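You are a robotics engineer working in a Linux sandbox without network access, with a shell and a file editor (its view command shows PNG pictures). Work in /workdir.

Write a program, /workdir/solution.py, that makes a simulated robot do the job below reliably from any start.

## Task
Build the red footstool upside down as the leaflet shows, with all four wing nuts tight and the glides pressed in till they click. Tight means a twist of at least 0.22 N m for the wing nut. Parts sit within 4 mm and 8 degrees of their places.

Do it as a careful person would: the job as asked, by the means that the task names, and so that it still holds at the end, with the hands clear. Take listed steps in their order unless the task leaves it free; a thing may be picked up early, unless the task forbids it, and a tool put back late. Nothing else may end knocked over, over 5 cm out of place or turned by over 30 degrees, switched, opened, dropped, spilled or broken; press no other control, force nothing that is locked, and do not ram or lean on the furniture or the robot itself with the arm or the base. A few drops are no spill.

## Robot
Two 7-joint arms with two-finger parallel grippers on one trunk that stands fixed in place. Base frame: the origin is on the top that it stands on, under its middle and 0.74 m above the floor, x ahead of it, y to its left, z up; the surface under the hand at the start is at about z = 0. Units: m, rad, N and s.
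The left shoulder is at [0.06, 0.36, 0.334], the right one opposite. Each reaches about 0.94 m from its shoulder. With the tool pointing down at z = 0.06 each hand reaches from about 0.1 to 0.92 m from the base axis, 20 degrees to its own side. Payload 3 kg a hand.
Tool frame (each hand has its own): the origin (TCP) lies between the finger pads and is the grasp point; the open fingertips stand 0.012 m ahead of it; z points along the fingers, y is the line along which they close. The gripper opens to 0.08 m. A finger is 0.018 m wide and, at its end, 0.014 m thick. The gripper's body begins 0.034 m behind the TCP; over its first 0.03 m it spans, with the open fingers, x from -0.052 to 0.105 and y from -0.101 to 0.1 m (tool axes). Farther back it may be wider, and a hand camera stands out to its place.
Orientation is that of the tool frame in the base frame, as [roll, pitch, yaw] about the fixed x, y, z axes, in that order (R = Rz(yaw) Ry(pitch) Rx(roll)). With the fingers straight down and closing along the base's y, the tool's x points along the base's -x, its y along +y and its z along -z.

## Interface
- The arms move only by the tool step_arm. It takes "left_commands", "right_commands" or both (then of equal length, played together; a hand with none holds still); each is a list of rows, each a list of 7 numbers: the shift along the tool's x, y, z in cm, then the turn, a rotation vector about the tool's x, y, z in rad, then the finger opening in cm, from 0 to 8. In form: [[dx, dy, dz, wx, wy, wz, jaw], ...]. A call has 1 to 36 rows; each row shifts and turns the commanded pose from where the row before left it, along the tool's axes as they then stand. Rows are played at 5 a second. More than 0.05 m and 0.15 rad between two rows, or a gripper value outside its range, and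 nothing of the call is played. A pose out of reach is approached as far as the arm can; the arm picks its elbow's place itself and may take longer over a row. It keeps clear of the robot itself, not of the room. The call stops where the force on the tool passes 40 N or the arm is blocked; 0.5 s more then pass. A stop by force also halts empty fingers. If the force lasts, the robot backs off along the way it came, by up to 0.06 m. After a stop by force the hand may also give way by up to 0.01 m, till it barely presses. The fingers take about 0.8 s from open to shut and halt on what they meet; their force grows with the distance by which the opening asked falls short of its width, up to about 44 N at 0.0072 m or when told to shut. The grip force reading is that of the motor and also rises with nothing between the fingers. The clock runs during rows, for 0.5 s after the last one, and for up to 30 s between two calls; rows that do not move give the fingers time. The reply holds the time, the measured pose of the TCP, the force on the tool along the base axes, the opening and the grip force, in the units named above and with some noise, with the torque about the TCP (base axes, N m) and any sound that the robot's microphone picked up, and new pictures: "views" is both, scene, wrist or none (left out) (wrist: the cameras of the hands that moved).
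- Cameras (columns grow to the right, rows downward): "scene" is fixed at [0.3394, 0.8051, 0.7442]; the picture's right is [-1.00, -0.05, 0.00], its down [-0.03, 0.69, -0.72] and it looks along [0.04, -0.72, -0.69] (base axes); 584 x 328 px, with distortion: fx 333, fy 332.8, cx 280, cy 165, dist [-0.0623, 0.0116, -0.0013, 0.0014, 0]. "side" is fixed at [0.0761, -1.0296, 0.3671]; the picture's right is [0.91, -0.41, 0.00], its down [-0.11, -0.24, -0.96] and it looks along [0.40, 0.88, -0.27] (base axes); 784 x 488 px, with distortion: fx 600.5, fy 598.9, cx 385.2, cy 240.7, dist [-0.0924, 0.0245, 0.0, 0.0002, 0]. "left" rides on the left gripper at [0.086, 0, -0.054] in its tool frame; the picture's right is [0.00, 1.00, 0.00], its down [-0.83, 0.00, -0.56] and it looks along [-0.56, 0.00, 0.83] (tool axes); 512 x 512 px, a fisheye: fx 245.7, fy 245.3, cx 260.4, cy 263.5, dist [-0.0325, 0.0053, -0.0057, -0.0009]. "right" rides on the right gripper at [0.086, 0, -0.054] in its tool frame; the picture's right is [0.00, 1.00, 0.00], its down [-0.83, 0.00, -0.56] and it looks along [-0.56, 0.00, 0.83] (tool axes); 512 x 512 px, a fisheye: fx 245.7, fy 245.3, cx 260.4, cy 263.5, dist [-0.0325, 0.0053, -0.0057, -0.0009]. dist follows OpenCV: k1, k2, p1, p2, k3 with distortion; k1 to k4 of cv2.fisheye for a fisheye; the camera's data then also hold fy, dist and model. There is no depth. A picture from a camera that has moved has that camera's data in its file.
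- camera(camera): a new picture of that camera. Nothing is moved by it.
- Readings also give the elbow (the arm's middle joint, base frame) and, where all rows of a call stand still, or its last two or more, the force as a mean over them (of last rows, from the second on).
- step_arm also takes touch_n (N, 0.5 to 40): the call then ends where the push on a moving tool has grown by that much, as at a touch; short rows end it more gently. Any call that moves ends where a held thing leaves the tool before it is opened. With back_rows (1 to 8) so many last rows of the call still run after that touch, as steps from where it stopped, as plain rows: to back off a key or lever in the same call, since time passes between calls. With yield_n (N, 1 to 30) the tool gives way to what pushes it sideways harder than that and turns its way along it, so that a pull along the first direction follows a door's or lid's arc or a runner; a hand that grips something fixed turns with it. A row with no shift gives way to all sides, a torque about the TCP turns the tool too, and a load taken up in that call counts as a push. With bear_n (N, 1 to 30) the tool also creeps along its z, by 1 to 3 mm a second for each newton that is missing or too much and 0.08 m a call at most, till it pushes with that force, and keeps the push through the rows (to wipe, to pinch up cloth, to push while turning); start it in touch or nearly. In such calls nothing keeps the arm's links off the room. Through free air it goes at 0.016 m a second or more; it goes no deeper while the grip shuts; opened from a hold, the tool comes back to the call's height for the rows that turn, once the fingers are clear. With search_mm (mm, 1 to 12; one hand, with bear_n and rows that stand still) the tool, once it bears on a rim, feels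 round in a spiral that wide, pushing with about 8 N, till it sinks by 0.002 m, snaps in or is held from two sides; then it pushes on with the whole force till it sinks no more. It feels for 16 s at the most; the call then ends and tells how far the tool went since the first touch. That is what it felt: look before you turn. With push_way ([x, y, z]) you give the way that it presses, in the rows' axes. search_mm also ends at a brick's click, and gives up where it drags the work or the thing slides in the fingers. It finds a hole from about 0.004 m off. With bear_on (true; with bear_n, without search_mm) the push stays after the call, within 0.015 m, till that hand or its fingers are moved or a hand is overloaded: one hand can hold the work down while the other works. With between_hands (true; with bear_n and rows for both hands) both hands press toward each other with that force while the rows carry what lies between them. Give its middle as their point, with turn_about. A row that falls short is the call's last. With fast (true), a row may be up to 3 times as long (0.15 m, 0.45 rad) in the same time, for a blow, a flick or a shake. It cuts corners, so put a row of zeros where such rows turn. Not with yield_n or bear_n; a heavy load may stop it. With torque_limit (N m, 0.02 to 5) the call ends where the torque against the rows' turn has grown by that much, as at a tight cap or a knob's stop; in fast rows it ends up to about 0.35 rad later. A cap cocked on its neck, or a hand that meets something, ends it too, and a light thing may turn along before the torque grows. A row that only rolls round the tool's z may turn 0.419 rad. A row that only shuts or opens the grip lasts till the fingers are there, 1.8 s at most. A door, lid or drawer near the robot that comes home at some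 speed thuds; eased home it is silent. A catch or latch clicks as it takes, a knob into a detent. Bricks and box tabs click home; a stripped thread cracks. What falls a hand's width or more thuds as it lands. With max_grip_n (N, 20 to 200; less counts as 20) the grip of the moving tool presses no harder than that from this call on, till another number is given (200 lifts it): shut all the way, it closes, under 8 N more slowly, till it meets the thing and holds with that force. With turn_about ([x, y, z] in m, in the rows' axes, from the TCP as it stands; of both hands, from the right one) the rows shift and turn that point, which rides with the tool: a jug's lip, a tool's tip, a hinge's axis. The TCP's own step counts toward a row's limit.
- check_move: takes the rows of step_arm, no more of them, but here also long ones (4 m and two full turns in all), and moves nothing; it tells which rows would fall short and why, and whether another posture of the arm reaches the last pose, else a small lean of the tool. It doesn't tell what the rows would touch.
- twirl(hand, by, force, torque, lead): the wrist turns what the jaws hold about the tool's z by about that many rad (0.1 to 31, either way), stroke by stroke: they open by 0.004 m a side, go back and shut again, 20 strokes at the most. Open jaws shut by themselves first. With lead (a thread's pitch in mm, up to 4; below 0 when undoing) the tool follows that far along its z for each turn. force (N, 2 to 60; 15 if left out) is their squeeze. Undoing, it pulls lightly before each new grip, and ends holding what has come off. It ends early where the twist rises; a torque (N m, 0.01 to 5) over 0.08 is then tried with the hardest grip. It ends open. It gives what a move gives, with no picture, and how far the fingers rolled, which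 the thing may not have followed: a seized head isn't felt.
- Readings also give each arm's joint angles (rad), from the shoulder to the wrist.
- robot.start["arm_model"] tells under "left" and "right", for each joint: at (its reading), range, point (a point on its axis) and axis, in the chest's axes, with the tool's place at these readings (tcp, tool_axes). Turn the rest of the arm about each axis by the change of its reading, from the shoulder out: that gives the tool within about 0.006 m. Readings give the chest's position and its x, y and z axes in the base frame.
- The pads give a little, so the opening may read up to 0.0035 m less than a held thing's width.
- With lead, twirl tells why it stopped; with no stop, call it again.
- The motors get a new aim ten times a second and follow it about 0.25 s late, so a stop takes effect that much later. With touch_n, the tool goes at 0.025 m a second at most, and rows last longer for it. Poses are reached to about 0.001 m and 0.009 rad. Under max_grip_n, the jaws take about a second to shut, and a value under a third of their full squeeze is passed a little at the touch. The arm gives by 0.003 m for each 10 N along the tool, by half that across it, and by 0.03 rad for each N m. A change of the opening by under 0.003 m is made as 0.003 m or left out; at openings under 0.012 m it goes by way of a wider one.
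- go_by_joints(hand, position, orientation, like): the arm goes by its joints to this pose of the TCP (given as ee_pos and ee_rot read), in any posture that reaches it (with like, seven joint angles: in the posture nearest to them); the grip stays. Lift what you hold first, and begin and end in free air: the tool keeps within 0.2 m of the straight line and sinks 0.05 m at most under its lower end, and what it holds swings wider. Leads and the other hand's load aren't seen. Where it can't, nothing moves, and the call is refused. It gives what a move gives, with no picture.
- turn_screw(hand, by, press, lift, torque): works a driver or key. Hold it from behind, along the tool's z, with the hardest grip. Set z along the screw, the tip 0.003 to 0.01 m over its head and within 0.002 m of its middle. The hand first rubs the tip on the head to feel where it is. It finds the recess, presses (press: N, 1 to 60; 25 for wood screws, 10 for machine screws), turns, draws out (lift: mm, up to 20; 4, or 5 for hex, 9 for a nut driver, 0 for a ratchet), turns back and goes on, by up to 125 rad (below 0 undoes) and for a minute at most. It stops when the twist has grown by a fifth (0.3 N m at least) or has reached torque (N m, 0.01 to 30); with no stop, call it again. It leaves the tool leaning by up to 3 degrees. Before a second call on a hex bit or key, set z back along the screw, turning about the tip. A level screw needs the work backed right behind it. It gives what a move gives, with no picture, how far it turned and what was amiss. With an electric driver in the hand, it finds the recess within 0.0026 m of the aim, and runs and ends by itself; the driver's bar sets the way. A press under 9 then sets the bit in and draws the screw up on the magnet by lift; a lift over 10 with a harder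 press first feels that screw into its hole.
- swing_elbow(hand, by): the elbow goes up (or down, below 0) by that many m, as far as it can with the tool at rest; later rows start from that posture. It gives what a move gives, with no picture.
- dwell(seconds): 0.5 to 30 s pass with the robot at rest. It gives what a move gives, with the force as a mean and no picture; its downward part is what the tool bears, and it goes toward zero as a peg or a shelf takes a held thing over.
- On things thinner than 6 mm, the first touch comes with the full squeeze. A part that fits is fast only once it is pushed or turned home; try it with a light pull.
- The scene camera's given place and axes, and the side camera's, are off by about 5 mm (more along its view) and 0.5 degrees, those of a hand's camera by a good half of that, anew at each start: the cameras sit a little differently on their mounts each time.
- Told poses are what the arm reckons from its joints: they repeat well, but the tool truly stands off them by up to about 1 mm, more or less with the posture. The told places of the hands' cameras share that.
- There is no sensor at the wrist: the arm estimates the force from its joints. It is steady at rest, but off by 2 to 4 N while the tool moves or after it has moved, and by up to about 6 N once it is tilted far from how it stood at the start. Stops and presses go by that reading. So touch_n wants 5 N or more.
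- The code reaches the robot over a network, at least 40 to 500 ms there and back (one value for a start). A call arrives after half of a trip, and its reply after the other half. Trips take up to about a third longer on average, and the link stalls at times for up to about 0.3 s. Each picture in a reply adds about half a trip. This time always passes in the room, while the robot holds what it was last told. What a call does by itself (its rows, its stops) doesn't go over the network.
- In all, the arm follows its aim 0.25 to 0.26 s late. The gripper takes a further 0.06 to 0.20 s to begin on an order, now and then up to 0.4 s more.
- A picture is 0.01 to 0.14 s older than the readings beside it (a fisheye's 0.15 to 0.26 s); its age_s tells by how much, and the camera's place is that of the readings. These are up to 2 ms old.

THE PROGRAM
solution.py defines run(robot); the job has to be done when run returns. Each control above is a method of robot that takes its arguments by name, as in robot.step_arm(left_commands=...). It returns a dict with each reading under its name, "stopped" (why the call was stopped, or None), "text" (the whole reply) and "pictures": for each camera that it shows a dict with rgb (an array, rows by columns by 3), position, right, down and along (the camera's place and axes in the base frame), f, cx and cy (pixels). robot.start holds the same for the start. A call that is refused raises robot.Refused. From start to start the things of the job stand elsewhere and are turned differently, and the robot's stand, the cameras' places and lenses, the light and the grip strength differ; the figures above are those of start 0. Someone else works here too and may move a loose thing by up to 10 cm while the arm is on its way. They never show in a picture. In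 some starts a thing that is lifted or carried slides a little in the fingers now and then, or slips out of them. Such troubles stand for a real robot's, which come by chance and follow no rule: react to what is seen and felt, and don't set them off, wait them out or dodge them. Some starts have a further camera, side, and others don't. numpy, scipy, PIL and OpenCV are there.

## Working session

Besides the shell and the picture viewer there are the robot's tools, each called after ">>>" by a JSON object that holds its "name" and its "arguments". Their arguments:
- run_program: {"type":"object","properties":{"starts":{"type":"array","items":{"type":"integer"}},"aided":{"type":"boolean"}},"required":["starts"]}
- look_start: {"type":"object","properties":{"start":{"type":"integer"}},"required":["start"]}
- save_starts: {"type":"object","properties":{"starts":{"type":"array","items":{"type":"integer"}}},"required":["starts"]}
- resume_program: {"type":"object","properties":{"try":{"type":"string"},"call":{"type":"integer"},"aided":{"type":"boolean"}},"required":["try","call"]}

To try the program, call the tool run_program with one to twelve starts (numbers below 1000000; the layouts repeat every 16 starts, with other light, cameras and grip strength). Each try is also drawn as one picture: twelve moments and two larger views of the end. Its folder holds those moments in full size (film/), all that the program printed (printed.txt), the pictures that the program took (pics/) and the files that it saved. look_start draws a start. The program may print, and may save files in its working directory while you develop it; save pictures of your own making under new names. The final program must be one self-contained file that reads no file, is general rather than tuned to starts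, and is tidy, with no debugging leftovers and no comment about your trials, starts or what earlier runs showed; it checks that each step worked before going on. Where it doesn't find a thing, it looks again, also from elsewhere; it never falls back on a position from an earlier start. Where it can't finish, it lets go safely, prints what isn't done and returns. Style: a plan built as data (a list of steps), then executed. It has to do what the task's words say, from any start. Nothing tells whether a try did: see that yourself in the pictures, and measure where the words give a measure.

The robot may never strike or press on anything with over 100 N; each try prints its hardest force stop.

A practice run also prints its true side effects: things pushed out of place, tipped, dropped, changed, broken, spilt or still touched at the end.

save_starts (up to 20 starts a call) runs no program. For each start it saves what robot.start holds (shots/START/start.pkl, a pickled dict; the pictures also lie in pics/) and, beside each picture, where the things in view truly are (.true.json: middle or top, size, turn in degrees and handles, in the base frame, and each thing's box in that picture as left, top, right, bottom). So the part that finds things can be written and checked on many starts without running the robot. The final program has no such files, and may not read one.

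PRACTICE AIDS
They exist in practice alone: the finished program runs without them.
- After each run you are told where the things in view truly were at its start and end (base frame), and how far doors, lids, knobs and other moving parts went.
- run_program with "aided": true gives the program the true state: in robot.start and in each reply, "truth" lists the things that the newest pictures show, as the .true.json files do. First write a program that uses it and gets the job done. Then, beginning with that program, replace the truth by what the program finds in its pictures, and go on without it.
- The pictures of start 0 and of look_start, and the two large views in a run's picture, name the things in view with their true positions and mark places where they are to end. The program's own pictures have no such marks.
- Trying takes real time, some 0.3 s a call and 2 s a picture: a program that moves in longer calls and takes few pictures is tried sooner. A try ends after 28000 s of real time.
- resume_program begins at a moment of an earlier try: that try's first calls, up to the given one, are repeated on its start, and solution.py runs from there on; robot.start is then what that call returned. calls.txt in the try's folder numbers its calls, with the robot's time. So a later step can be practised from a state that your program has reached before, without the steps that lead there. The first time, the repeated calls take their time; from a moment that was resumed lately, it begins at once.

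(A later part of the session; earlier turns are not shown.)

```bash
cd /workdir; cat src/40_view.py
```

```text
# ---------------------------------------------------------------- pictures

TONES = np.array([(1 / 3, 1 / 3, 1 / 3), (1, 0, -1), (1, -1, 0)], np.float32)  # brightness, warmth, redness
RIM = 250  # px; the fisheye's picture ends here


def ramp(value, low, high):
    return ((value - low) / (high - low)).clip(0, 1)


def likeness(colour, tones):
    """How far tones, with the table's brightness as 1, look like a colour."""
    light, warm, red = np.moveaxis(tones, -1, 0)
    warm, red = warm / (light + 0.1), red / (light + 0.1)
    if colour == 'wood':
        return ramp(warm, 0.12, 0.26) * ramp(red - 0.7 * warm, 0.04, -0.02)
    if colour == 'brass':
        return ramp(warm, 0.15, 0.35) * ramp(red - 0.41 * warm, 0.04, 0.0)
    if colour == 'red':
        return ramp(red, 0.15, 0.35) * ramp(red - 0.7 * warm, -0.02, 0.03)
    if colour == 'white':
        return ramp(light, 1.0, 1.3) * ramp(np.abs(warm), 0.3, 0.18)
    if colour == 'pale':
        return ramp(np.abs(warm), 0.4, 0.25)
    return ramp(np.abs(warm) + np.abs(red), 0.16, 0.08) * ramp(light, 0.3, 0.5)  # grey


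@dataclass
class Lens:
    """How a hand's camera truly sits, against where it is told to be, and its colour cast."""
    shift: np.ndarray = field(default_factory=lambda: np.zeros(6))
    gains: np.ndarray = field(default_factory=lambda: np.ones(3, np.float32))


class View:
    """One picture of a hand's camera, with what of the robot stands in the way."""

    def __init__(self, picture, lens, tool, opening, balls, load=None):
        self.rgb, self.lens, self.tool, self.balls = picture['rgb'], lens, tool, balls
        self.told = pose(picture['position'])
        left, _, right = np.linalg.svd(np.array([picture['right'], picture['down'], picture['along']]).T)
        self.told[:3, :3] = left @ right
        self.focus, self.centre = np.array([picture['f'], picture['fy']]), np.array([picture['cx'], picture['cy']])
        self.bend = np.append(picture['dist'][::-1], 1)
        self.hand = Solids([p for p in hand_solids(opening).pieces if p[0][0, 3] < 0.03] + (load.pieces if load else [])).moved(tool)
        self.shift = np.zeros(6)
        self.develop()

    def develop(self):
        tones = (self.rgb * self.lens.gains) @ TONES.T
        light, warm, _ = tones[40:330:4, 60:450:4].reshape(-1, 3).T
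        grey = np.abs(warm) < 0.12 * light
        self.tones = tones / max(60, np.percentile(light[grey], 70) if grey.any() else 0)

    @property
    def T(self):
        shift = self.lens.shift + self.shift
        return self.told @ pose(shift[:3], shift[3:])

    def project(self, points):
        c = apply(inv(self.T), points)
        off = np.maximum(norm(c[..., :2]), 1e-9)
        angle = np.arctan2(off, c[..., 2]).clip(max=1.3)
        return self.centre + self.focus * c[..., :2] * (angle * np.polyval(self.bend, angle ** 2) / off)[..., None]

    def rays(self, pixels):
        flat = (pixels - self.centre) / self.focus
        angle = off = np.maximum(norm(flat), 1e-9)
        for _ in range(6):
            angle = (off / np.polyval(self.bend, angle ** 2)).clip(max=1.3)
        return np.concatenate([flat * (np.sin(angle) / off)[..., None], np.cos(angle)[..., None]], -1) @ self.T[:3, :3].T

    def read(self, pixels, image=None):
        image, flat = self.tones if image is None else image, np.float32(pixels).reshape(-1, 2)
        rows = np.resize(flat, (len(flat) // 1024 + 1, 1024, 2))
        values = cv2.remap(image, rows, None, cv2.INTER_LINEAR, borderMode=cv2.BORDER_REPLICATE)
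        return values.reshape(-1, *image.shape[2:])[:len(flat)].reshape(pixels.shape[:-1] + image.shape[2:])

    def depths(self, bodies):
        """How far the view reaches before it meets the robot or these bodies, for each square of 4 pixels."""
        eye, size = self.T[:3, 3], self.rgb.shape[0] // 4
        way = self.rays(np.mgrid[:size, :size][::-1].reshape(2, -1).T * 4 + 1.5)
        to = self.balls[:, :3] - eye
        along = way @ to.T
        hit = (norm(to) ** 2 - along ** 2 < self.balls[:, 3] ** 2) & (along > -self.balls[:, 3])
        depth = np.where(hit, along - self.balls[:, 3], 9).min(1)
        depth[self.hand.hides(eye + 0.25 * way, eye, 0.001)] = 0
        for body in bodies:
            cloud = apply(body.T, body.shape.cloud)
            column, row = (self.project(cloud) // 4).astype(int).clip(0, size - 1).T
            np.minimum.at(depth, row * size + column, norm(cloud - eye))
        depth[norm(np.mgrid[:size, :size].reshape(2, -1).T * 4 + 2 - 2.0 * size) > RIM] = 0
        return cv2.erode(np.float32(depth).reshape(size, size), np.ones((3, 3), np.uint8))

    def shows(self, points, bodies=(), grow=0.0):
        """Which points are in the picture, and hidden neither by the robot nor by these bodies."""
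        seen, eye = norm(self.project(points) - np.array(self.rgb.shape[1::-1]) / 2) < RIM, self.T[:3, 3]
        if not seen.any():
            return seen
        way, depth = unit(points - eye), norm(points - eye)

        def meet(spheres):
            to = spheres[:, :3] - eye
            along = way @ to.T
            return (norm(to) ** 2 - along ** 2 < spheres[:, 3] ** 2) & (along > -spheres[:, 3]), along - depth[:, None]

        hit, beyond = meet(self.balls)
        seen &= ~(hit & (beyond < 0)).any(1)
        seen[seen] = ~self.hand.hides(points[seen], eye, 0.001)
        spheres = np.array([(*b.middle, b.shape.radius + grow) for b in bodies]).reshape(-1, 4)
        hit, beyond = meet(spheres)
        hit &= beyond < spheres[:, 3]
        for k in np.flatnonzero(hit[seen].any(0)):
            test, into = seen & hit[:, k], inv(bodies[k].T)
            seen[test] = ~bodies[k].shape.solids.hides(apply(into, points[test]), apply(into, eye), grow)
        return seen


# ---------------------------------------------------------------- fitting models to the edges in pictures

class Trace:
    """The edges that a body should show in a view, and how strong the picture's edges are across each."""
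    STEP = 0.5

    def __init__(self, body, view, others, reach):
        self.body, self.view, shape, eye = body, view, body.shape, apply(inv(body.T), view.T[:3, 3])
        point, way, out, rim, colour = shape.lines(eye)
        across = unit(np.cross(way, eye - point))
        across *= np.where((across * out).sum(1) < 0, -1, 1)[:, None]
        keep = (norm(np.cross(way, unit(eye - point))) > 0.3) & ~shape.solids.hides(point + across * 3e-4 * rim[:, None], eye, -4e-4)
        keep[keep] = view.shows(apply(body.T, point[keep]), [b for b in others if b is not body], 5e-4)
        self.local, self.rim, colour = point[keep], rim[keep], colour[keep]
        self.points, way, across = apply(body.T, self.local), way[keep] @ body.T[:3, :3].T, across[keep] @ body.T[:3, :3].T
        self.pixels, ahead, aside = view.project(self.points + np.stack([0 * way, way, across]) * 1e-4)
        along = unit(ahead - self.pixels)
        self.normals = along[:, ::-1] * (1, -1)
        scale = ((aside - self.pixels) * self.normals).sum(1) / 1e-4
        self.normals *= np.sign(scale)[:, None]
        self.pull = across * np.abs(scale)[:, None]  # px across the edge for each metre that the point moves
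        self.offsets = np.arange(-reach, reach + 0.1, self.STEP)
        wide = np.arange(-reach - 2, reach + 2.1, self.STEP)
        tones = view.read(self.pixels[:, None, None] + wide[:, None, None] * self.normals[:, None, None]
                          + np.array([-1, 0, 1])[:, None] * along[:, None, None]).mean(2)
        self.inside, self.outside = tones[:, :-8], tones[:, 8:]
        level = tones[:, :, 0].mean(1, keepdims=True) + 0.25
        self.strength = norm(tones[:, 5:-3] - tones[:, 3:-5]) / level
        for name in set(colour) - {'any'}:
            inside, outside = self.inside[colour == name], self.outside[colour == name]
            if name == 'dark':
                proper = ramp((outside[..., 0] + 0.05) / (inside[..., 0] + 0.05), 1.0, 1.15)
            else:
                inside, outside = (likeness(shape.colour if name == 'own' else name, t) for t in (inside, outside))
                proper = inside * (1 - 0.6 * outside * (name != 'pale'))
            self.strength[colour == name] *= 0.15 + 0.85 * proper
        self.firm = np.where(colour == 'any', 0.5, 1.0)

    def __len__(self):
        return len(self.points)

    def by_body(self):
        """How the edges move across themselves as the body shifts and turns about its middle, in base axes."""
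        return np.hstack([self.pull, np.cross(self.points - self.body.middle, self.pull)])

    def by_camera(self):
        T = self.view.T
        return -np.hstack([self.pull @ T[:3, :3], np.cross(self.points - T[:3, 3], self.pull) @ T[:3, :3]])

    def peaks(self, width):
        """The likeliest edge near each sample: how far off it is, and how clear from 0 to 1."""
        s, rows = self.strength, np.arange(len(self))
        crest = (s[:, 1:-1] >= s[:, :-2]) & (s[:, 1:-1] > s[:, 2:])
        k = (crest * s[:, 1:-1] * np.exp(-0.5 * (self.offsets[1:-1] / width) ** 2)).argmax(1)
        a, b, c = (s[rows, k + i] for i in range(3))
        found = self.offsets[k + 1] + self.STEP * (0.5 * (a - c) / np.minimum(a - 2 * b + c, -1e-6)).clip(-1, 1)
        return found, crest[rows, k] * ramp(b, 0.03, 0.2)


def nudge(body, step):
    middle = body.middle
    body.T = pose(middle + step[:3], step[3:]) @ pose(-middle) @ body.T


def strayed(body, home):
    """The step that has led from the pose home to the body's."""
    return np.concatenate([body.middle - apply(home, body.shape.middle), rotvec(body.T @ inv(home))])


def leeway(shift, turn, axes=np.eye(3)):
    """Six steps (columns) by which a pose may be off: mm and degrees, along and about these axes."""
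    return np.kron(np.eye(2), axes[:3, :3]) * np.concatenate([np.ones(3) * shift * MM, np.ones(3) * turn * DEG])


def seek(body, views, others, free):
    """Moves the body to where its edges match best within about twice its leeway."""
    traces = [t for t in (Trace(body, v, others, 0) for v in views) if len(t)]
    if not traces:
        return
    reach = int(np.clip(2.2 * np.percentile(np.concatenate([norm(t.by_body() @ free) for t in traces]), 90), 3, 40))
    traces = [Trace(body, t.view, others, reach) for t in traces]
    moves = np.concatenate([t.by_body() @ free for t in traces]) / Trace.STEP
    strength = np.tanh(np.concatenate([t.strength for t in traces]) / 0.25)
    pick = np.random.default_rng(0).permutation(len(moves))[:300]
    moves, strength, rng = np.float32(moves[pick]), strength[pick], np.random.default_rng(1)
    trials, starts = np.vstack([np.zeros(6), rng.normal(size=(1500, 6))]), np.arange(len(pick)) * strength.shape[1]
    for spread in (0.4, 0.2, 0.1, 0.05, 0):
        blurred = ndimage.gaussian_filter1d(strength, max(1.0, spread * reach * 0.6), axis=1)
        blurred[:, [0, -1]] = blurred.mean()
        index = (np.float32(trials) @ moves.T + reach / Trace.STEP + 0.5).clip(0, strength.shape[1] - 1).astype(np.int32)
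        worth = blurred.ravel()[index + starts].mean(1) * (1 - 0.006 * (trials ** 2).sum(1))
        best = trials[np.argsort(-worth)[:25]]
        trials = np.vstack([best, np.repeat(best, 24, 0) + rng.normal(size=(600, 6)) * spread])
    nudge(body, free @ best[0])


def equations(trace, width):
    """Offsets of the picture's edges from the model's, and the weights that they deserve."""
    found, clear = trace.peaks(width)
    return found, clear * trace.firm / (1 + (found / (0.4 * width)) ** 2) ** 2


def fit(body, views, others, free, coarse=True):
    """Fits the body's pose to the views within its leeway; its score becomes the share of its outline that is seen."""
    home = body.T
    if coarse:
        seek(body, views, others, free)
    for width in (2.5, 1.8, 1.3, 1.3):
        traces = [t for t in (Trace(body, v, others, 4) for v in views) if len(t)]
        if not traces:
            body.score = 0.0
            return body
        views, J = [t.view for t in traces], np.concatenate([t.by_body() for t in traces]) @ free
        found, weight = np.hstack([equations(t, width) for t in traces])
        nudge(body, free @ np.linalg.solve(J.T * weight @ J + np.eye(6), J.T * weight @ found
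                                           - np.linalg.solve(free, strayed(body, home))))
    found, clear = np.hstack([t.peaks(1.3) for t in traces])
    worth = np.concatenate([t.firm ** 2 for t in traces])[:, None] \
        * (unit(np.concatenate([t.pull for t in traces])) @ body.T[:3, :3]) ** 2
    met, due = np.sqrt(clear) * ramp(np.abs(found), 1.5, 0.7) @ worth, worth.sum(0)
    overall = met.sum() / (due.sum() + 3)
    body.score = float(overall + ((met + 2 * overall) / (due + 2)).min()) / 2
    return body


def calibrate(bodies, views, others, widths=(4, 3, 2.5, 2, 1.5, 1.3, 1.3)):
    """Fits bodies that rest on the table and the places of the cameras together."""
    lenses, homes = list({id(v.lens): v.lens for v in views}.values()), [b.T for b in bodies]
    owners = bodies + lenses + views
    column = {id(owner): 6 * k + np.arange(6) for k, owner in enumerate(owners)}
    spread = np.concatenate([np.diag(leeway((5, 5, 0.1), (0.05, 0.05, 5)))] * len(bodies)
                            + [np.diag(leeway(4, 0.3))] * len(lenses) + [np.diag(leeway(0.1, 0.02))] * len(views))
    for width in widths:
        state = np.concatenate([strayed(b, home) for b, home in zip(bodies, homes)] + [o.shift for o in lenses + views])
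        H, g = np.diag(spread ** -2), -state / spread ** 2
        for body, view in itertools.product(bodies, views):
            trace = Trace(body, view, others, int(2 * width) + 1)
            if len(trace):
                found, weight = equations(trace, width)
                J = np.hstack([trace.by_body(), trace.by_camera(), trace.by_camera()])
                k = np.concatenate([column[id(owner)] for owner in (body, view.lens, view)])
                H[np.ix_(k, k)] += J.T * weight @ J
                g[k] += J.T * weight @ found
        steps = np.linalg.solve(H, g).reshape(-1, 6)
        for body, step in zip(bodies, steps):
            nudge(body, step)
        for owner, step in zip(lenses + views, steps[len(bodies):]):
            owner.shift = owner.shift + step


def balance(views):
    """Takes the colour cast out of one camera's views: the table is grey."""
    table = np.stack(np.meshgrid(np.arange(0.08, 0.56, 0.02), np.arange(-0.44, 0.45, 0.02), [0]), -1).reshape(-1, 3)
    colours = np.concatenate([v.read(v.project(table[v.shows(table)]), v.rgb) for v in views]) + 1.0
    casts = np.log(colours / colours.mean(1, keepdims=True))
    usual = norm(casts - np.median(casts, 0)) < 0.08
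    views[0].lens.gains = np.float32(np.exp(-np.median(casts[usual], 0)))
    for view in views:
        view.develop()
```

>>> {"name": "run_program", "arguments": {"starts": [70,72,76,95,74,67]}}

```text
start 70: the program ran to its end; ended at 2222 s after 1036 calls; force stops 1, the hardest at 40 N; side effects: none; picture: runs/037_start70/film.png
truly, at the start (base frame, m): padded footstool top middle [0.377, 0.046, 0.069], turned -159.0 degrees; turned leg middle [0.571, 0.281, 0.089], turned 108.0 degrees; turned leg middle [0.356, 0.52, 0.02], turned -175.0 degrees; turned leg middle [0.657, 0.368, 0.089], turned 19.0 degrees; turned leg middle [0.449, 0.502, 0.089], turned -158.0 degrees; long rail middle [0.43, -0.281, 0.024], turned -85.0 degrees; long rail middle [0.515, -0.245, 0.024], turned 105.0 degrees; notched rail middle [0.304, -0.235, 0.024], turned 165.0 degrees; notched rail middle [0.355, -0.367, 0.024], turned -77.0 degrees; long cleat middle [0.14, -0.199, 0.006], turned -104.0 degrees; short cleat middle [0.221, -0.393, 0.006], turned -99.0 degrees; wing nut middle [0.214, 0.428, 0.01], turned -163.0 degrees; wing nut middle [0.138, 0.019, 0.01], turned 25.0 degrees; wing nut middle [0.542, 0.368, 0.01], turned -45.0 degrees; wing nut middle [0.158, 0.295, 0.01], turned 91.0 degrees; floor glide middle [0.211, 0.371, 0.011], turned 114.0 degrees
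truly, at the end (base frame, m): padded footstool top middle [0.38, 0.046, 0.069], turned -161.0 degrees; turned leg middle [0.302, -0.061, 0.144], turned 19.0 degrees; turned leg middle [0.509, 0.012, 0.144], turned 107.0 degrees; turned leg middle [0.251, 0.081, 0.144], turned -71.0 degrees; turned leg middle [0.458, 0.154, 0.144], turned -159.0 degrees; long rail middle [0.405, -0.024, 0.092], turned -161.0 degrees; long rail middle [0.354, 0.117, 0.092], turned 19.0 degrees; notched rail middle [0.485, 0.083, 0.092], turned 110.0 degrees; notched rail middle [0.277, 0.01, 0.092], turned 110.0 degrees; long cleat middle [0.381, 0.046, 0.11], turned 19.0 degrees; short cleat middle [0.38, 0.047, 0.122], turned -70.0 degrees; wing nut middle [0.434, 0.066, 0.126], turned -82.0 degrees; wing nut middle [0.325, 0.027, 0.126], turned -55.0 degrees; wing nut middle [0.393, 0.009, 0.138], turned -81.0 degrees; wing nut middle [0.366, 0.084, 0.138], turned 67.0 degrees; floor glide middle [0.302, -0.061, 0.233], turned -146.0 degrees
move parts that would get shut in: the long cleat slipped out of the fingers
start the wing nuts on the studs: the right hand met something
DONE 532

start 72: the program ran to its end; ended at 2520 s after 1122 calls; force stops 0; side effects: none; picture: runs/037_start72/film.png
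truly, at the start (base frame, m): padded footstool top middle [0.339, 0.038, 0.069], turned -92.0 degrees; turned leg middle [0.389, 0.318, 0.096], turned 91.0 degrees; turned leg middle [0.396, 0.501, 0.089], turned 103.0 degrees; turned leg middle [0.547, 0.437, 0.089], turned 151.0 degrees; turned leg middle [0.545, 0.363, 0.089], turned 102.0 degrees; long rail middle [0.409, -0.26, 0.024], turned -79.0 degrees; long rail middle [0.549, 0.002, 0.024], turned -93.0 degrees; notched rail middle [0.481, -0.273, 0.024], turned 87.0 degrees; notched rail middle [0.419, -0.483, 0.024], turned -134.0 degrees; long cleat middle [0.293, -0.27, 0.006], turned 98.0 degrees; short cleat middle [0.142, -0.161, 0.006], turned -8.0 degrees; wing nut middle [0.225, 0.404, 0.01], turned -92.0 degrees; wing nut middle [0.22, 0.229, 0.01], turned -37.0 degrees; wing nut middle [0.326, 0.53, 0.01], turned -144.0 degrees; wing nut middle [0.191, 0.349, 0.01], turned 54.0 degrees; floor glide middle [0.105, 0.235, 0.011], turned -102.0 degrees
truly, at the end (base frame, m): padded footstool top middle [0.335, 0.039, 0.069], turned -94.0 degrees; turned leg middle [0.268, 0.153, 0.144], turned -96.0 degrees; turned leg middle [0.418, 0.144, 0.144], turned 177.0 degrees; turned leg middle [0.403, -0.076, 0.144], turned 87.0 degrees; turned leg middle [0.253, -0.066, 0.144], turned -5.0 degrees; long rail middle [0.41, 0.034, 0.092], turned -94.0 degrees; long rail middle [0.26, 0.043, 0.092], turned 86.0 degrees; notched rail middle [0.343, 0.148, 0.092], turned -3.0 degrees; notched rail middle [0.328, -0.071, 0.092], turned 176.0 degrees; long cleat middle [0.337, 0.038, 0.11], turned -94.0 degrees; short cleat middle [0.335, 0.039, 0.122], turned 177.0 degrees; wing nut middle [0.295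, 0.042, 0.138], turned -16.0 degrees; wing nut middle [0.375, 0.036, 0.138], turned -154.0 degrees; wing nut middle [0.331, -0.019, 0.126], turned 29.0 degrees; wing nut middle [0.339, 0.097, 0.126], turned 161.0 degrees; floor glide middle [0.418, 0.144, 0.233], turned -172.0 degrees
start the wing nuts on the studs: the wing nut does not go in
start the wing nuts on the studs: the wing nut is not where it was
DONE 518

start 76: the program ran to its end; ended at 1112 s after 406 calls; force stops 0; side effects: none; picture: runs/037_start76/film.png
truly, at the start (base frame, m): padded footstool top middle [0.309, 0.074, 0.069], turned -85.0 degrees; turned leg middle [0.489, 0.183, 0.089], turned -38.0 degrees; turned leg middle [0.139, 0.116, 0.089], turned -174.0 degrees; turned leg middle [0.438, 0.163, 0.02], turned -4.0 degrees; turned leg middle [0.571, 0.365, 0.089], turned 8.0 degrees; long rail middle [0.359, -0.298, 0.024], turned -91.0 degrees; long rail middle [0.456, -0.307, 0.024], turned 56.0 degrees; notched rail middle [0.405, -0.124, 0.024], turned 169.0 degrees; notched rail middle [0.308, -0.238, 0.024], turned -90.0 degrees; long cleat middle [0.255, -0.223, 0.006], turned -90.0 degrees; short cleat middle [0.01, -0.22, 0.006], turned -42.0 degrees; wing nut middle [0.477, 0.483, 0.01], turned 60.0 degrees; wing nut middle [0.341, 0.527, 0.01], turned -155.0 degrees; wing nut middle [0.397, 0.494, 0.01], turned -107.0 degrees; wing nut middle [0.18, 0.387, 0.01], turned -114.0 degrees; floor glide middle [0.251, 0.584, 0.011], turned -63.0 degrees
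truly, at the end (base frame, m): padded footstool top middle [0.309, 0.074, 0.069], turned -85.0 degrees; turned leg middle [0.375, 0.19, 0.144], turned -176.0 degrees; turned leg middle [0.225, 0.177, 0.144], turned -85.0 degrees; turned leg middle [0.24, 0.62, 0.02], turned -102.0 degrees; turned leg middle [0.392, -0.029, 0.144], turned 95.0 degrees; long rail middle [0.359, -0.298, 0.024], turned -91.0 degrees; long rail middle [0.56, -0.241, 0.024], turned 60.0 degrees; notched rail middle [0.405, -0.124, 0.024], turned 169.0 degrees; notched rail middle [0.308, -0.238, 0.024], turned -90.0 degrees; long cleat middle [0.255, -0.223, 0.006], turned -90.0 degrees; short cleat middle [0.561, 0.54, 0.006], turned 120.0 degrees; wing nut middle [0.477, 0.483, 0.01], turned 60.0 degrees; wing nut middle [0.341, 0.527, 0.01], turned -155.0 degrees; wing nut middle [0.397, 0.494, 0.01], turned -107.0 degrees; wing nut middle [0.18, 0.387, 0.01], turned -114.0 degrees; floor glide middle [0.288, 0.62, 0.011], turned -8.0 degrees
move parts that would get shut in: the right arm finds no free path
move parts that would get shut in: the short cleat did not sit in the fingers as it should
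move parts that would get shut in: the left arm finds no free path
move parts that would get shut in: the short cleat is not where it was
solution.py:1697: UserWarning: Gimbal lock detected. Setting third angle to zero since it is not possible to uniquely determine all angles.
  if all(arm.swing(station, room) for station in path) or np.less(gap(arm.T, arm.chain.frames(q)[7]), (0.003, 0.03)).all():
move parts that would get shut in: the left hand met something
move parts that would get shut in: the left hand met something
move parts that would get shut in: the left hand met something
move parts that would get shut in: the left hand met something
move parts that would get shut in: the left hand met something
set the legs into the sockets, slots inward: the leg slipped out of the fingers
ABORTED in set the legs into the sockets, slots inward

start 95: the program ran to its end; ended at 2459 s after 1074 calls; force stops 0; side effects: none; picture: runs/037_start95/film.png
truly, at the start (base frame, m): padded footstool top middle [0.292, -0.117, 0.069], turned -88.0 degrees; turned leg middle [0.342, 0.315, 0.089], turned -56.0 degrees; turned leg middle [-0.007, 0.146, 0.089], turned 68.0 degrees; turned leg middle [0.563, 0.159, 0.089], turned 121.0 degrees; turned leg middle [0.511, -0.013, 0.089], turned 21.0 degrees; long rail middle [0.415, -0.425, 0.024], turned -87.0 degrees; long rail middle [0.474, -0.389, 0.024], turned 94.0 degrees; notched rail middle [0.342, -0.489, 0.024], turned 70.0 degrees; notched rail middle [0.382, -0.642, 0.024], turned 23.0 degrees; long cleat middle [0.279, -0.45, 0.006], turned -87.0 degrees; short cleat middle [0.187, -0.427, 0.006], turned 88.0 degrees; wing nut middle [0.075, -0.059, 0.01], turned 90.0 degrees; wing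 nut middle [0.137, -0.246, 0.01], turned 15.0 degrees; wing nut middle [0.16, 0.088, 0.01], turned 161.0 degrees; wing nut middle [0.215, 0.32, 0.01], turned -132.0 degrees; floor glide middle [0.036, -0.075, 0.011], turned -87.0 degrees
truly, at the end (base frame, m): padded footstool top middle [0.288, -0.116, 0.069], turned -90.0 degrees; turned leg middle [0.364, -0.225, 0.144], turned 90.0 degrees; turned leg middle [0.214, -0.226, 0.144], turned 1.0 degrees; turned leg middle [0.363, -0.005, 0.144], turned -180.0 degrees; turned leg middle [0.213, -0.007, 0.144], turned -90.0 degrees; long rail middle [0.213, -0.116, 0.092], turned 90.0 degrees; long rail middle [0.364, -0.114, 0.092], turned -89.0 degrees; notched rail middle [0.289, -0.225, 0.092], turned -180.0 degrees; notched rail middle [0.287, -0.006, 0.092], turned 0.0 degrees; long cleat middle [0.288, -0.115, 0.11], turned 90.0 degrees; short cleat middle [0.288, -0.115, 0.122], turned 1.0 degrees; wing nut middle [0.288, -0.174, 0.126], turned -144.0 degrees; wing nut middle [0.248, -0.116, 0.138], turned 5.0 degrees; wing nut middle [0.288, -0.058, 0.126], turned -122.0 degrees; wing nut middle [0.328, -0.116, 0.138], turned -114.0 degrees; floor glide middle [0.214, -0.226, 0.233], turned 23.0 degrees
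slide the long rails into the slots: the long rail slipped out of the fingers
start the wing nuts on the studs: the wing nut is not where it was
start the wing nuts on the studs: the wing nut slipped out of the fingers
set the glides into the legs: the glide is not to be seen in its place
DONE 536

start 74: the program ran to its end; ended at 2396 s after 997 calls; force stops 0; side effects: none; picture: runs/037_start74/film.png
truly, at the start (base frame, m): padded footstool top middle [0.347, -0.175, 0.069], turned -94.0 degrees; turned leg middle [0.537, -0.066, 0.089], turned 84.0 degrees; turned leg middle [0.516, -0.183, 0.089], turned -24.0 degrees; turned leg middle [0.672, 0.13, 0.089], turned 162.0 degrees; turned leg middle [0.16, -0.024, 0.089], turned -2.0 degrees; long rail middle [0.428, -0.5, 0.024], turned -93.0 degrees; long rail middle [0.528, -0.513, 0.024], turned -102.0 degrees; notched rail middle [0.365, -0.434, 0.024], turned -91.0 degrees; notched rail middle [0.245, -0.41, 0.024], turned -101.0 degrees; long cleat middle [0.29, -0.601, 0.006], turned 106.0 degrees; short cleat middle [0.19, -0.291, 0.006], turned 95.0 degrees; wing nut middle [0.442, 0.286, 0.01], turned 83.0 degrees; wing nut middle [0.228, 0.036, 0.01], turned -175.0 degrees; wing nut middle [0.162, 0.049, 0.01], turned 67.0 degrees; floor glide middle [0.055, 0.067, 0.011], turned -90.0 degrees; floor glide middle [0.418, 0.336, 0.011], turned -73.0 degrees
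truly, at the end (base frame, m): padded footstool top middle [0.326, -0.177, 0.069], turned -96.0 degrees; turned leg middle [0.263, -0.059, 0.144], turned -98.0 degrees; turned leg middle [0.413, -0.075, 0.144], turned 173.0 degrees; turned leg middle [0.239, -0.278, 0.144], turned -5.0 degrees; turned leg middle [0.389, -0.294, 0.144], turned 82.0 degrees; long rail middle [0.251, -0.168, 0.092], turned 84.0 degrees; long rail middle [0.401, -0.184, 0.092], turned 84.0 degrees; notched rail middle [0.314, -0.285, 0.092], turned -6.0 degrees; notched rail middle [0.337, -0.067, 0.092], turned 174.0 degrees; long cleat middle [0.326, -0.177, 0.11], turned 84.0 degrees; short cleat middle [0.327, -0.177, 0.122], turned -6.0 degrees; wing nut middle [0.286, -0.173, 0.138], turned -165.0 degrees; wing nut middle [0.332, -0.119, 0.126], turned 179.0 degrees; wing nut middle [0.32, -0.234, 0.126], turned 36.0 degrees; wing nut middle [0.366, -0.181, 0.138], turned -21.0 degrees; floor glide middle [0.239, -0.278, 0.233], turned -112.0 degrees
solution.py:1697: UserWarning: Gimbal lock detected. Setting third angle to zero since it is not possible to uniquely determine all angles.
  if all(arm.swing(station, room) for station in path) or np.less(gap(arm.T, arm.chain.frames(q)[7]), (0.003, 0.03)).all():
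start the wing nuts on the studs: the wing nut is not where it was
DONE 470

start 67: the program ran to its end; ended at 861 s after 311 calls; force stops 0; side effects: wstool leg2 is still touched; picture: runs/037_start67/film.png
truly, at the start (base frame, m): padded footstool top middle [0.341, -0.062, 0.069], turned -90.0 degrees; turned leg middle [0.196, 0.444, 0.089], turned 127.0 degrees; turned leg middle [0.175, -0.012, 0.089], turned 87.0 degrees; turned leg middle [0.497, 0.015, 0.02], turned 91.0 degrees; turned leg middle [0.543, 0.233, 0.089], turned 6.0 degrees; long rail middle [0.338, -0.493, 0.024], turned 13.0 degrees; long rail middle [0.49, -0.376, 0.024], turned -111.0 degrees; notched rail middle [0.365, -0.59, 0.024], turned -163.0 degrees; notched rail middle [0.598, -0.337, 0.024], turned 69.0 degrees; long cleat middle [0.255, -0.431, 0.006], turned 1.0 degrees; short cleat middle [0.05, -0.215, 0.006], turned -14.0 degrees; wing nut middle [0.074, 0.229, 0.01], turned -5.0 degrees; wing nut middle [0.343, 0.375, 0.01], turned -156.0 degrees; wing nut middle [0.188, 0.107, 0.01], turned 121.0 degrees; wing nut middle [0.213, 0.228, 0.01], turned 130.0 degrees; floor glide middle [0.46, 0.325, 0.011], turned 18.0 degrees
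truly, at the end (base frame, m): padded footstool top middle [0.341, -0.062, 0.069], turned -90.0 degrees; turned leg middle [0.196, 0.444, 0.089], turned 127.0 degrees; turned leg middle [0.175, -0.012, 0.089], turned 87.0 degrees; turned leg middle [0.415, -0.171, 0.164], turned 173.0 degrees; turned leg middle [0.543, 0.233, 0.089], turned 6.0 degrees; long rail middle [0.402, -0.35, 0.024], turned 1.0 degrees; long rail middle [0.419, 0.389, 0.024], turned -120.0 degrees; notched rail middle [0.365, -0.59, 0.024], turned -163.0 degrees; notched rail middle [0.598, -0.337, 0.024], turned 69.0 degrees; long cleat middle [0.255, -0.431, 0.006], turned 1.0 degrees; short cleat middle [0.057, -0.192, 0.006], turned -26.0 degrees; wing nut middle [0.074, 0.229, 0.01], turned -5.0 degrees; wing nut middle [0.343, 0.375, 0.01], turned -156.0 degrees; wing nut middle [0.188, 0.107, 0.01], turned 121.0 degrees; wing nut middle [0.213, 0.228, 0.01], turned 130.0 degrees; floor glide middle [0.46, 0.325, 0.011], turned 18.0 degrees
set the legs into the sockets, slots inward: the stool is not where it was
set the legs into the sockets, slots inward: the stool is not where it was
set the legs into the sockets, slots inward: the stool is not where it was
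set the legs into the sockets, slots inward: the stool is not where it was
set the legs into the sockets, slots inward: the stool is not where it was
set the legs into the sockets, slots inward: the stool is not where it was
set the legs into the sockets, slots inward: the stool is not where it was
set the legs into the sockets, slots inward: the stool is not where it was
set the legs into the sockets, slots inward: the stool is not where it was
set the legs into the sockets, slots inward: the stool is not where it was
ABORTED in set the legs into the sockets, slots inward
```

```bash
cd /workdir; for r in 76 67; do echo "=== $r"; grep -nE "^(--|!!|==)|SLID|UNSURE|wiggle.*False|REFUSED|OTHER" runs/037_start$r/log.txt | cut -c1-230; done
```

```text
=== 76
83:== saved s0_1 at call 33, cpu 40 t98 mem 373
84:-- loosen leg [438.95 164.13  19.78]
85:-- aside leg: None (0.2s)
86:!! TROUBLE the leg cannot be set aside < make_room <lambda> _loosen loosen put_aside
87:-- aside leg: r0.4 x0 z152 p-0 w24 from [490. 184.  -0.] SPOT tilt0 to [ 600. -400.    0.] (0.2s)
113:-- loosen leg [438.95 164.13  19.78]
114:-- aside leg: None (0.4s)
115:!! TROUBLE the leg cannot be set aside < make_room <lambda> _loosen loosen put_aside
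116:-- rake long rail: None (6.6s)
117:-- rake long cleat: None (4.5s)
118:-- rake short cleat: r13.0 x-32 z16 p50 w24 d4 from [  11. -220.    0.] SPOT tilt90 to [418. 248.  83.] (2.2s) [49.82 -4.19  0.  ] result [492.69 239.44  27.41]
120:!! TROUBLE the right arm finds no free path < loosen rake take travel follow_path
121:-- review [ 600.1 -400.3  233.4]
131:-- loosen leg [438.95 164.13  19.78]
132:-- aside leg: None (0.3s)
133:!! TROUBLE the leg cannot be set aside < make_room <lambda> _loosen loosen put_aside
134:-- rake long rail: None (7.5s)
135:-- rake long cleat: None (5.8s)
136:-- rake short cleat: r13.6 x-32 z16 p50 w24 d4 from [  11. -220.    0.] SPOT tilt90 to [418. 248.  83.] (3.7s) [49.82 -4.19  0.  ] result [492.69 239.44  27.41]
138:#59 go_by_joints REFUSED it found no way there; nothing moved [ 0.9  -0.8   0.02  2.62  0.26  0.77 -0.23] [ 1.58 -1.67  0.4   2.98  0.48  0.7   0.74]
153:  SLID [ 1.25 -0.5   0.23] [ 0.53  0.44 -2.7 ] score 0.31
154:  UNSURE held 0.31
160:!! TROUBLE the short cleat did not sit in the fingers as it should < <lambda> _loosen loosen rake take
161:-- review [ -13.8 -199.3   81.5]
169:!! TROUBLE the left arm finds no free path < review look_around look_from travel follow_path
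170:-- review [ 106.4 -130.3  319.6]
180:-- loosen leg [438.95 164.13  19.78]
181:-- aside leg: None (0.4s)
182:!! TROUBLE the leg cannot be set aside < make_room <lambda> _loosen loosen put_aside
183:-- rake long rail: None (6.0s)
184:-- rake long cleat: None (5.2s)
185:-- rake short cleat: r14.5 x-65 z18 p40 w24 d4 from [   8. -220.    0.] SPOT tilt90 to [418. 248.  83.] (4.1s) [49.82 -4.19  0.  ] result [492.69 239.44  27.41]
199:!! TROUBLE the short cleat is not where it was < _loosen loosen rake take see
201:-- review [ -40.5 -177.1   48.1]
211:-- loosen leg [438.95 164.13  19.78]
212:-- aside leg: None (0.3s)
213:!! TROUBLE the leg cannot be set aside < make_room <lambda> _loosen loosen put_aside
214:-- rake long rail: None (6.5s)
215:-- rake long cleat: None (5.1s)
216:-- rake short cleat: l15.7 x12 z18 p40 w24 d4 from [ -14. -134.    0.] SPOT tilt90 to [405. 237.  83.] (3.6s) [49.82 -4.19  0.  ] result [492.69 239.44  27.41]
244:-- aside short cleat: l0.8 x12 z18 p40 w24 held SPOT tilt0 to [560. 540.   0.] (0.3s)
256:-- review [454.19 159.56  19.78]
269:-- loosen wing nut [179.92 388.32  10.89]
270:-- aside wing nut: None (0.6s)
271:!! TROUBLE the wing nut cannot be set aside < make_room <lambda> _loosen loosen put_aside
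272:-- rake long rail: l10.5 x0 z30 p-0 w16 d4 from [ 456. -307.    0.] SPOT tilt90 to [152. 360.  94.] (9.7s) [ 17.65 143.92   0.  ] result [196.97 527.28   0.  ]
273:-- rake long cleat: None (10.8s)
274:-- rake short cleat: l11.0 x0 z14 p-10 w24 d4 from [561. 541.   0.] SPOT tilt90 to [170. 354.  83.] (6.3s) [ 17.65 143.92   0.  ] result [196.97 527.28   0.  ]
293:!! TROUBLE the left hand met something < _loosen loosen rake feel reach
296:-- review [182.6 363.6 161.3]
306:-- loosen long rail [300.7  294.89 314.48]
307:-- aside long rail: l0.8 x-2 z29 p1 w17 held SPOT tilt0 to [ 560. -240.    0.] (0.7s)
318:-- loosen wing nut [179.92 388.32  10.89]
319:-- aside wing nut: None (1.0s)
320:!! TROUBLE the wing nut cannot be set aside < make_room <lambda> _loosen loosen put_aside
321:-- rake long rail: l10.4 x0 z30 p-0 w16 d4 from [ 560. -240.    0.] SPOT tilt90 to [152. 360.  94.] (9.8s) [ 17.65 143.92   0.  ] result [196.97 527.28   0.  ]
322:-- rake long cleat: None (9.5s)
323:-- rake short cleat: l10.9 x0 z14 p-10 w24 d4 from [561. 541.   0.] SPOT tilt90 to [170. 354.  83.] (6.8s) [ 17.65 143.92   0.  ] result [196.97 527.28   0.  ]
344:!! TROUBLE the left hand met something < _loosen loosen rake feel reach
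347:-- review [181.2 359.7 163.7]
358:-- loosen long rail [317.42 358.36 314.7 ]
359:-- aside long rail: l0.8 x-2 z29 p1 w17 held SPOT tilt0 to [ 560. -240.    0.] (0.7s)
371:-- loosen wing nut [179.92 388.32  10.89]
372:-- aside wing nut: None (1.0s)
373:!! TROUBLE the wing nut cannot be set aside < make_room <lambda> _loosen loosen put_aside
374:-- rake long rail: l10.3 x0 z30 p-0 w16 d4 from [ 560. -240.    0.] SPOT tilt90 to [152. 360.  94.] (10.1s) [ 17.65 143.92   0.  ] result [196.97 527.28   0.  ]
375:-- rake long cleat: None (10.8s)
376:-- rake short cleat: l10.9 x0 z14 p-10 w24 d4 from [561. 541.   0.] SPOT tilt90 to [170. 354.  83.] (7.9s) [ 17.65 143.92   0.  ] result [196.97 527.28   0.  ]
397:!! TROUBLE the left hand met something < _loosen loosen rake feel reach
402:-- review [181.6 361.5 161.3]
413:-- loosen long rail [318.87 359.93 314.05]
414:-- aside long rail: l0.8 x-1 z30 p1 w17 held SPOT tilt0 to [ 560. -240.    0.] (0.8s)
425:-- loosen wing nut [179.92 388.32  10.89]
426:-- aside wing nut: None (1.0s)
427:!! TROUBLE the wing nut cannot be set aside < make_room <lambda> _loosen loosen put_aside
428:-- rake long rail: l10.4 x0 z30 p-0 w16 d4 from [ 560. -240.    0.] SPOT tilt90 to [152. 360.  94.] (9.5s) [ 17.65 143.92   0.  ] result [196.97 527.28   0.  ]
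429:-- rake long cleat: None (12.8s)
430:-- rake short cleat: l10.9 x0 z14 p-10 w24 d4 from [561. 541.   0.] SPOT tilt90 to [170. 354.  83.] (7.9s) [ 17.65 143.92   0.  ] result [196.97 527.28   0.  ]
451:!! TROUBLE the left hand met something < _loosen loosen rake feel reach
454:-- review [182.8 361.9 162.4]
465:-- loosen long rail [320.27 361.32 313.62]
466:-- aside long rail: l0.8 x-1 z30 p1 w17 held SPOT tilt0 to [ 560. -240.    0.] (0.5s)
477:-- loosen wing nut [179.92 388.32  10.89]
478:-- aside wing nut: None (1.1s)
479:!! TROUBLE the wing nut cannot be set aside < make_room <lambda> _loosen loosen put_aside
480:-- rake long rail: l10.4 x0 z30 p-0 w16 d4 from [ 561. -240.    0.] SPOT tilt90 to [152. 360.  94.] (10.9s) [ 17.65 143.92   0.  ] result [196.97 527.28   0.  ]
481:-- rake long cleat: None (10.3s)
482:-- rake short cleat: l10.9 x0 z14 p-10 w24 d4 from [561. 541.   0.] SPOT tilt90 to [170. 354.  83.] (5.8s) [ 17.65 143.92   0.  ] result [196.97 527.28   0.  ]
503:!! TROUBLE the left hand met something < _loosen loosen rake feel reach
506:-- review [181.9 363.4 161.5]
515:-- aside long rail: l0.8 x-1 z29 p-0 w17 held SPOT tilt0 to [ 560. -240.    0.] (0.8s)
526:-- choose leg: l10.1 x-0 z47 p85 w44 d3 from [496. 244.  27.] SPOT tilt0 to [180. 540.   0.] (4.7s)
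553:-- choose leg: l0.3 x0 z152 p-0 w24 from [571. 366.   0.] to [393. -28.  56.] (0.4s)
587:== saved s2_1 at call 349, cpu 377 t999 mem 636
588:-- choose leg: r0.8 x0 z152 p-0 w24 from [139. 116.   0.] to [226. 179.  55.] (0.4s)
623:== saved s2_2 at call 372, cpu 379 t1044 mem 636
624:-- choose leg: r0.4 x0 z152 p-0 w24 from [ 600. -400.    0.] to [375. 190.  56.] (0.2s)
649:  SLID [ 1.93  0.09 -1.46] [ 0.12 -1.16 -0.06] score 0.99
658:== saved s2_3 at call 393, cpu 382 t1083 mem 636
659:-- choose leg: l2.6 x0 z152 p30 w24 from [179. 541.   0.] to [244. -42.  55.] (0.3s)
677:  OTHER POSTURE [-0.94 -0.55  0.09  2.76  0.09  1.43  0.08] [-0.12 -0.43  0.22  2.28  0.34  1.7   0.53]
679:!! TROUBLE the leg slipped out of the fingers < travel follow_path <genexpr> swing check_hold
680:-- review [227.6 532.2 257.5]
681:== saved failed at call 407, cpu 385 t1112 mem 636
=== 67
86:== saved s0_1 at call 32, cpu 45 t96 mem 380
87:-- loosen leg [497.12  15.27  19.33]
88:-- aside leg: None (0.3s)
89:!! TROUBLE the leg cannot be set aside < make_room <lambda> _loosen loosen put_aside
90:-- aside glide: r1.1 x-0 z9 p180 w24 from [ 518. -119.   22.] SPOT tilt180 to [ 600. -530.   22.] (0.3s)
113:-- loosen leg [497.12  15.27  19.33]
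114:-- aside leg: None (0.3s)
115:!! TROUBLE the leg cannot be set aside < make_room <lambda> _loosen loosen put_aside
116:-- rake long rail: r23.4 x-15 z30 p-20 w16 d4 from [ 490. -376.   -0.] SPOT tilt90 to [472. -30.  94.] (7.4s) [30.06 -0.04  0.  ] result [488.52 102.68  26.73]
117:-- rake long cleat: None (22.3s)
118:-- rake short cleat: None (2.4s)
140:-- aside long rail: r0.7 x-15 z30 p-21 w17 held SPOT tilt0 to [420. 390.   0.] (0.8s)
152:-- review [510.27  16.7   19.33]
164:-- loosen leg [507.98  15.7   19.57]
165:-- aside leg: None (0.3s)
166:!! TROUBLE the leg cannot be set aside < make_room <lambda> _loosen loosen put_aside
167:-- rake long rail: r13.9 x-15 z30 p-20 w16 d4 from [ 338. -493.   -0.] SPOT tilt90 to [505. -56.  94.] (3.9s) [47.6 15.5  0. ] result [488.04 100.04  26.88]
168:-- rake long cleat: r19.1 x12 z15 p-0 w24 d4 from [ 255. -430.   -0.] SPOT tilt90 to [475. 117. 118.] (12.8s) [ 32.52 -99.9    0.  ] result [510.18   4.52  26.88]
169:-- rake short cleat: None (1.5s)
184:#95 go_by_joints REFUSED it found no way there; nothing moved [-1.99  0.31  1.55  2.74 -0.71  0.85 -3.16] [ 0.73  0.28  0.01  2.02 -0.81  1.63 -1.13]
196:-- aside long rail: r0.7 x-15 z30 p-20 w17 held SPOT tilt0 to [ 400. -350.    0.] (0.8s)
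207:-- review [541.85  29.53  19.57]
232:-- loosen short cleat [  50.06 -214.5     5.9 ]
233:-- aside short cleat: None (0.0s)
234:!! TROUBLE the short cleat cannot be set aside < make_room <lambda> _loosen loosen put_aside
235:-- rake long rail: r13.0 x-15 z30 p-20 w16 d4 from [ 400. -350.   -0.] SPOT tilt90 to [ -17. -224.   93.] (3.3s) [11.87 48.57  0.  ] result [  52.61 -199.07   -0.  ]
236:-- rake long cleat: r19.0 x-12 z13 p-0 w24 d4 from [ 255. -430.   -0.] SPOT tilt90 to [ -18. -228.  118.] (22.7s) [11.87 48.57  0.  ] result [  52.61 -199.07   -0.  ]
249:#129 go_by_joints REFUSED it found no way there; nothing moved [ 0.1   0.08 -0.07  2.63  0.02  0.78 -3.14] [ 1.92 -0.94  0.09  2.79 -0.87  1.99 -0.88]
262:-- aside long rail: r0.7 x-15 z30 p-20 w17 held SPOT tilt0 to [ 400. -350.    0.] (0.7s)
266:#144 go_by_joints REFUSED it found no way there; nothing moved [ 1.79 -1.04  0.16  2.92 -0.97  1.78 -0.87] [ 0.11  0.08 -0.08  2.63  0.02  0.78 -3.14]
277:-- review [  52.61 -199.07    5.9 ]
290:-- loosen short cleat [  56.84 -192.4     5.89]
291:-- aside short cleat: None (1.0s)
292:!! TROUBLE the short cleat cannot be set aside < make_room <lambda> _loosen loosen put_aside
293:-- rake long rail: None (10.6s)
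294:-- rake long cleat: None (13.5s)
295:!! TROUBLE the short cleat cannot be raked out < make_room <lambda> _loosen loosen rake
296:-- aside glide: None (2.4s)
297:!! TROUBLE the glide cannot be set aside < make_room <lambda> _loosen loosen put_aside
298:!! TROUBLE the short cleat is out of reach < action make_room <lambda> _loosen loosen
299:== saved s1_1 at call 161, cpu 213 t471 mem 655
300:-- choose leg: l3.4 x0 z100 p-80 w27 from [460.  84.  27.] to [416.  48.  55.] (0.4s)
319:  SLID [2.47 0.41 0.94] [ 0.14 -1.2   0.39] score 0.60
326:!! TROUBLE the stool is not where it was < action set_in insert sight see_base
330:-- review [418.5  46.6 178.8]
341:-- choose leg: l2.2 x1 z102 p-78 w28 held to [418.  47.  55.] (0.2s)
342:#186 go_by_joints REFUSED it found no way there; nothing moved [ 0.94 -0.17 -0.21  2.52 -0.05  0.79  0.24] [ 0.81 -0.09 -0.43  2.65  1.76  1.16 -2.56]
353:!! TROUBLE the stool is not where it was < action set_in insert sight see_base
357:-- review [417.3  47.2 177.6]
367:-- choose leg: l2.3 x1 z103 p-78 w27 held to [418.  47.  55.] (0.3s)
368:#201 go_by_joints REFUSED it found no way there; nothing moved [ 0.93 -0.18 -0.2   2.53 -0.05  0.79  0.24] [ 0.55 -0.09 -0.16  2.65  1.77  1.16 -2.54]
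380:!! TROUBLE the stool is not where it was < action set_in insert sight see_base
384:-- review [416.9  46.7 178.8]
394:-- choose leg: l2.5 x1 z103 p-78 w27 held to [417.  46.  55.] (0.3s)
395:#217 go_by_joints REFUSED it found no way there; nothing moved [ 0.95 -0.18 -0.22  2.53 -0.06  0.79  0.26] [ 0.68 -0.09 -0.29  2.65  1.77  1.15 -2.55]
406:!! TROUBLE the stool is not where it was < action set_in insert sight see_base
410:-- review [417.6  46.2 178.7]
411:#226 go_by_joints REFUSED it found no way there; nothing moved [ 1.09 -0.11 -0.69  2.65  1.75  1.11 -2.56] [-0.88 -0.21  1.57  2.32  0.28  0.84 -3.16]
422:-- choose leg: l2.4 x1 z103 p-78 w27 held to [ 415. -173.   55.] (0.2s)
434:!! TROUBLE the stool is not where it was < action set_in insert sight see_base
438:-- review [ 416.8 -172.8  179. ]
449:-- choose leg: l2.3 x1 z103 p-78 w27 held to [ 415. -173.   55.] (0.2s)
460:!! TROUBLE the stool is not where it was < action set_in insert sight see_base
464:-- review [ 416.9 -172.3  179.6]
473:-- choose leg: l2.4 x1 z103 p-78 w27 held to [ 416. -173.   56.] (0.2s)
483:!! TROUBLE the stool is not where it was < action set_in insert sight see_base
487:-- review [ 415.7 -171.4  180. ]
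496:-- choose leg: l2.5 x1 z103 p-78 w28 held to [ 415. -173.   55.] (0.2s)
500:  SLID [0.08 0.14 0.99] [ 0.23 -3.58 -0.1 ] score 0.44
507:!! TROUBLE the stool is not where it was < action set_in insert sight see_base
511:-- review [ 416.2 -171.6  178.6]
520:-- choose leg: l2.5 x1 z104 p-74 w28 held to [418.  47.  56.] (0.3s)
524:  SLID [ 0.03 -0.15  0.67] [-0.08 -5.47  0.59] score 0.52
526:-- choose leg: l2.3 x1 z104 p-68 w28 held to [418.  46.  55.] (0.3s)
536:!! TROUBLE the stool is not where it was < action set_in insert sight see_base
541:-- review [417.4  46.  180.6]
550:-- choose leg: l2.3 x1 z104 p-68 w28 held to [ 415. -173.   55.] (0.3s)
560:!! TROUBLE the stool is not where it was < action set_in insert sight see_base
561:== saved failed at call 312, cpu 249 t861 mem 674
```

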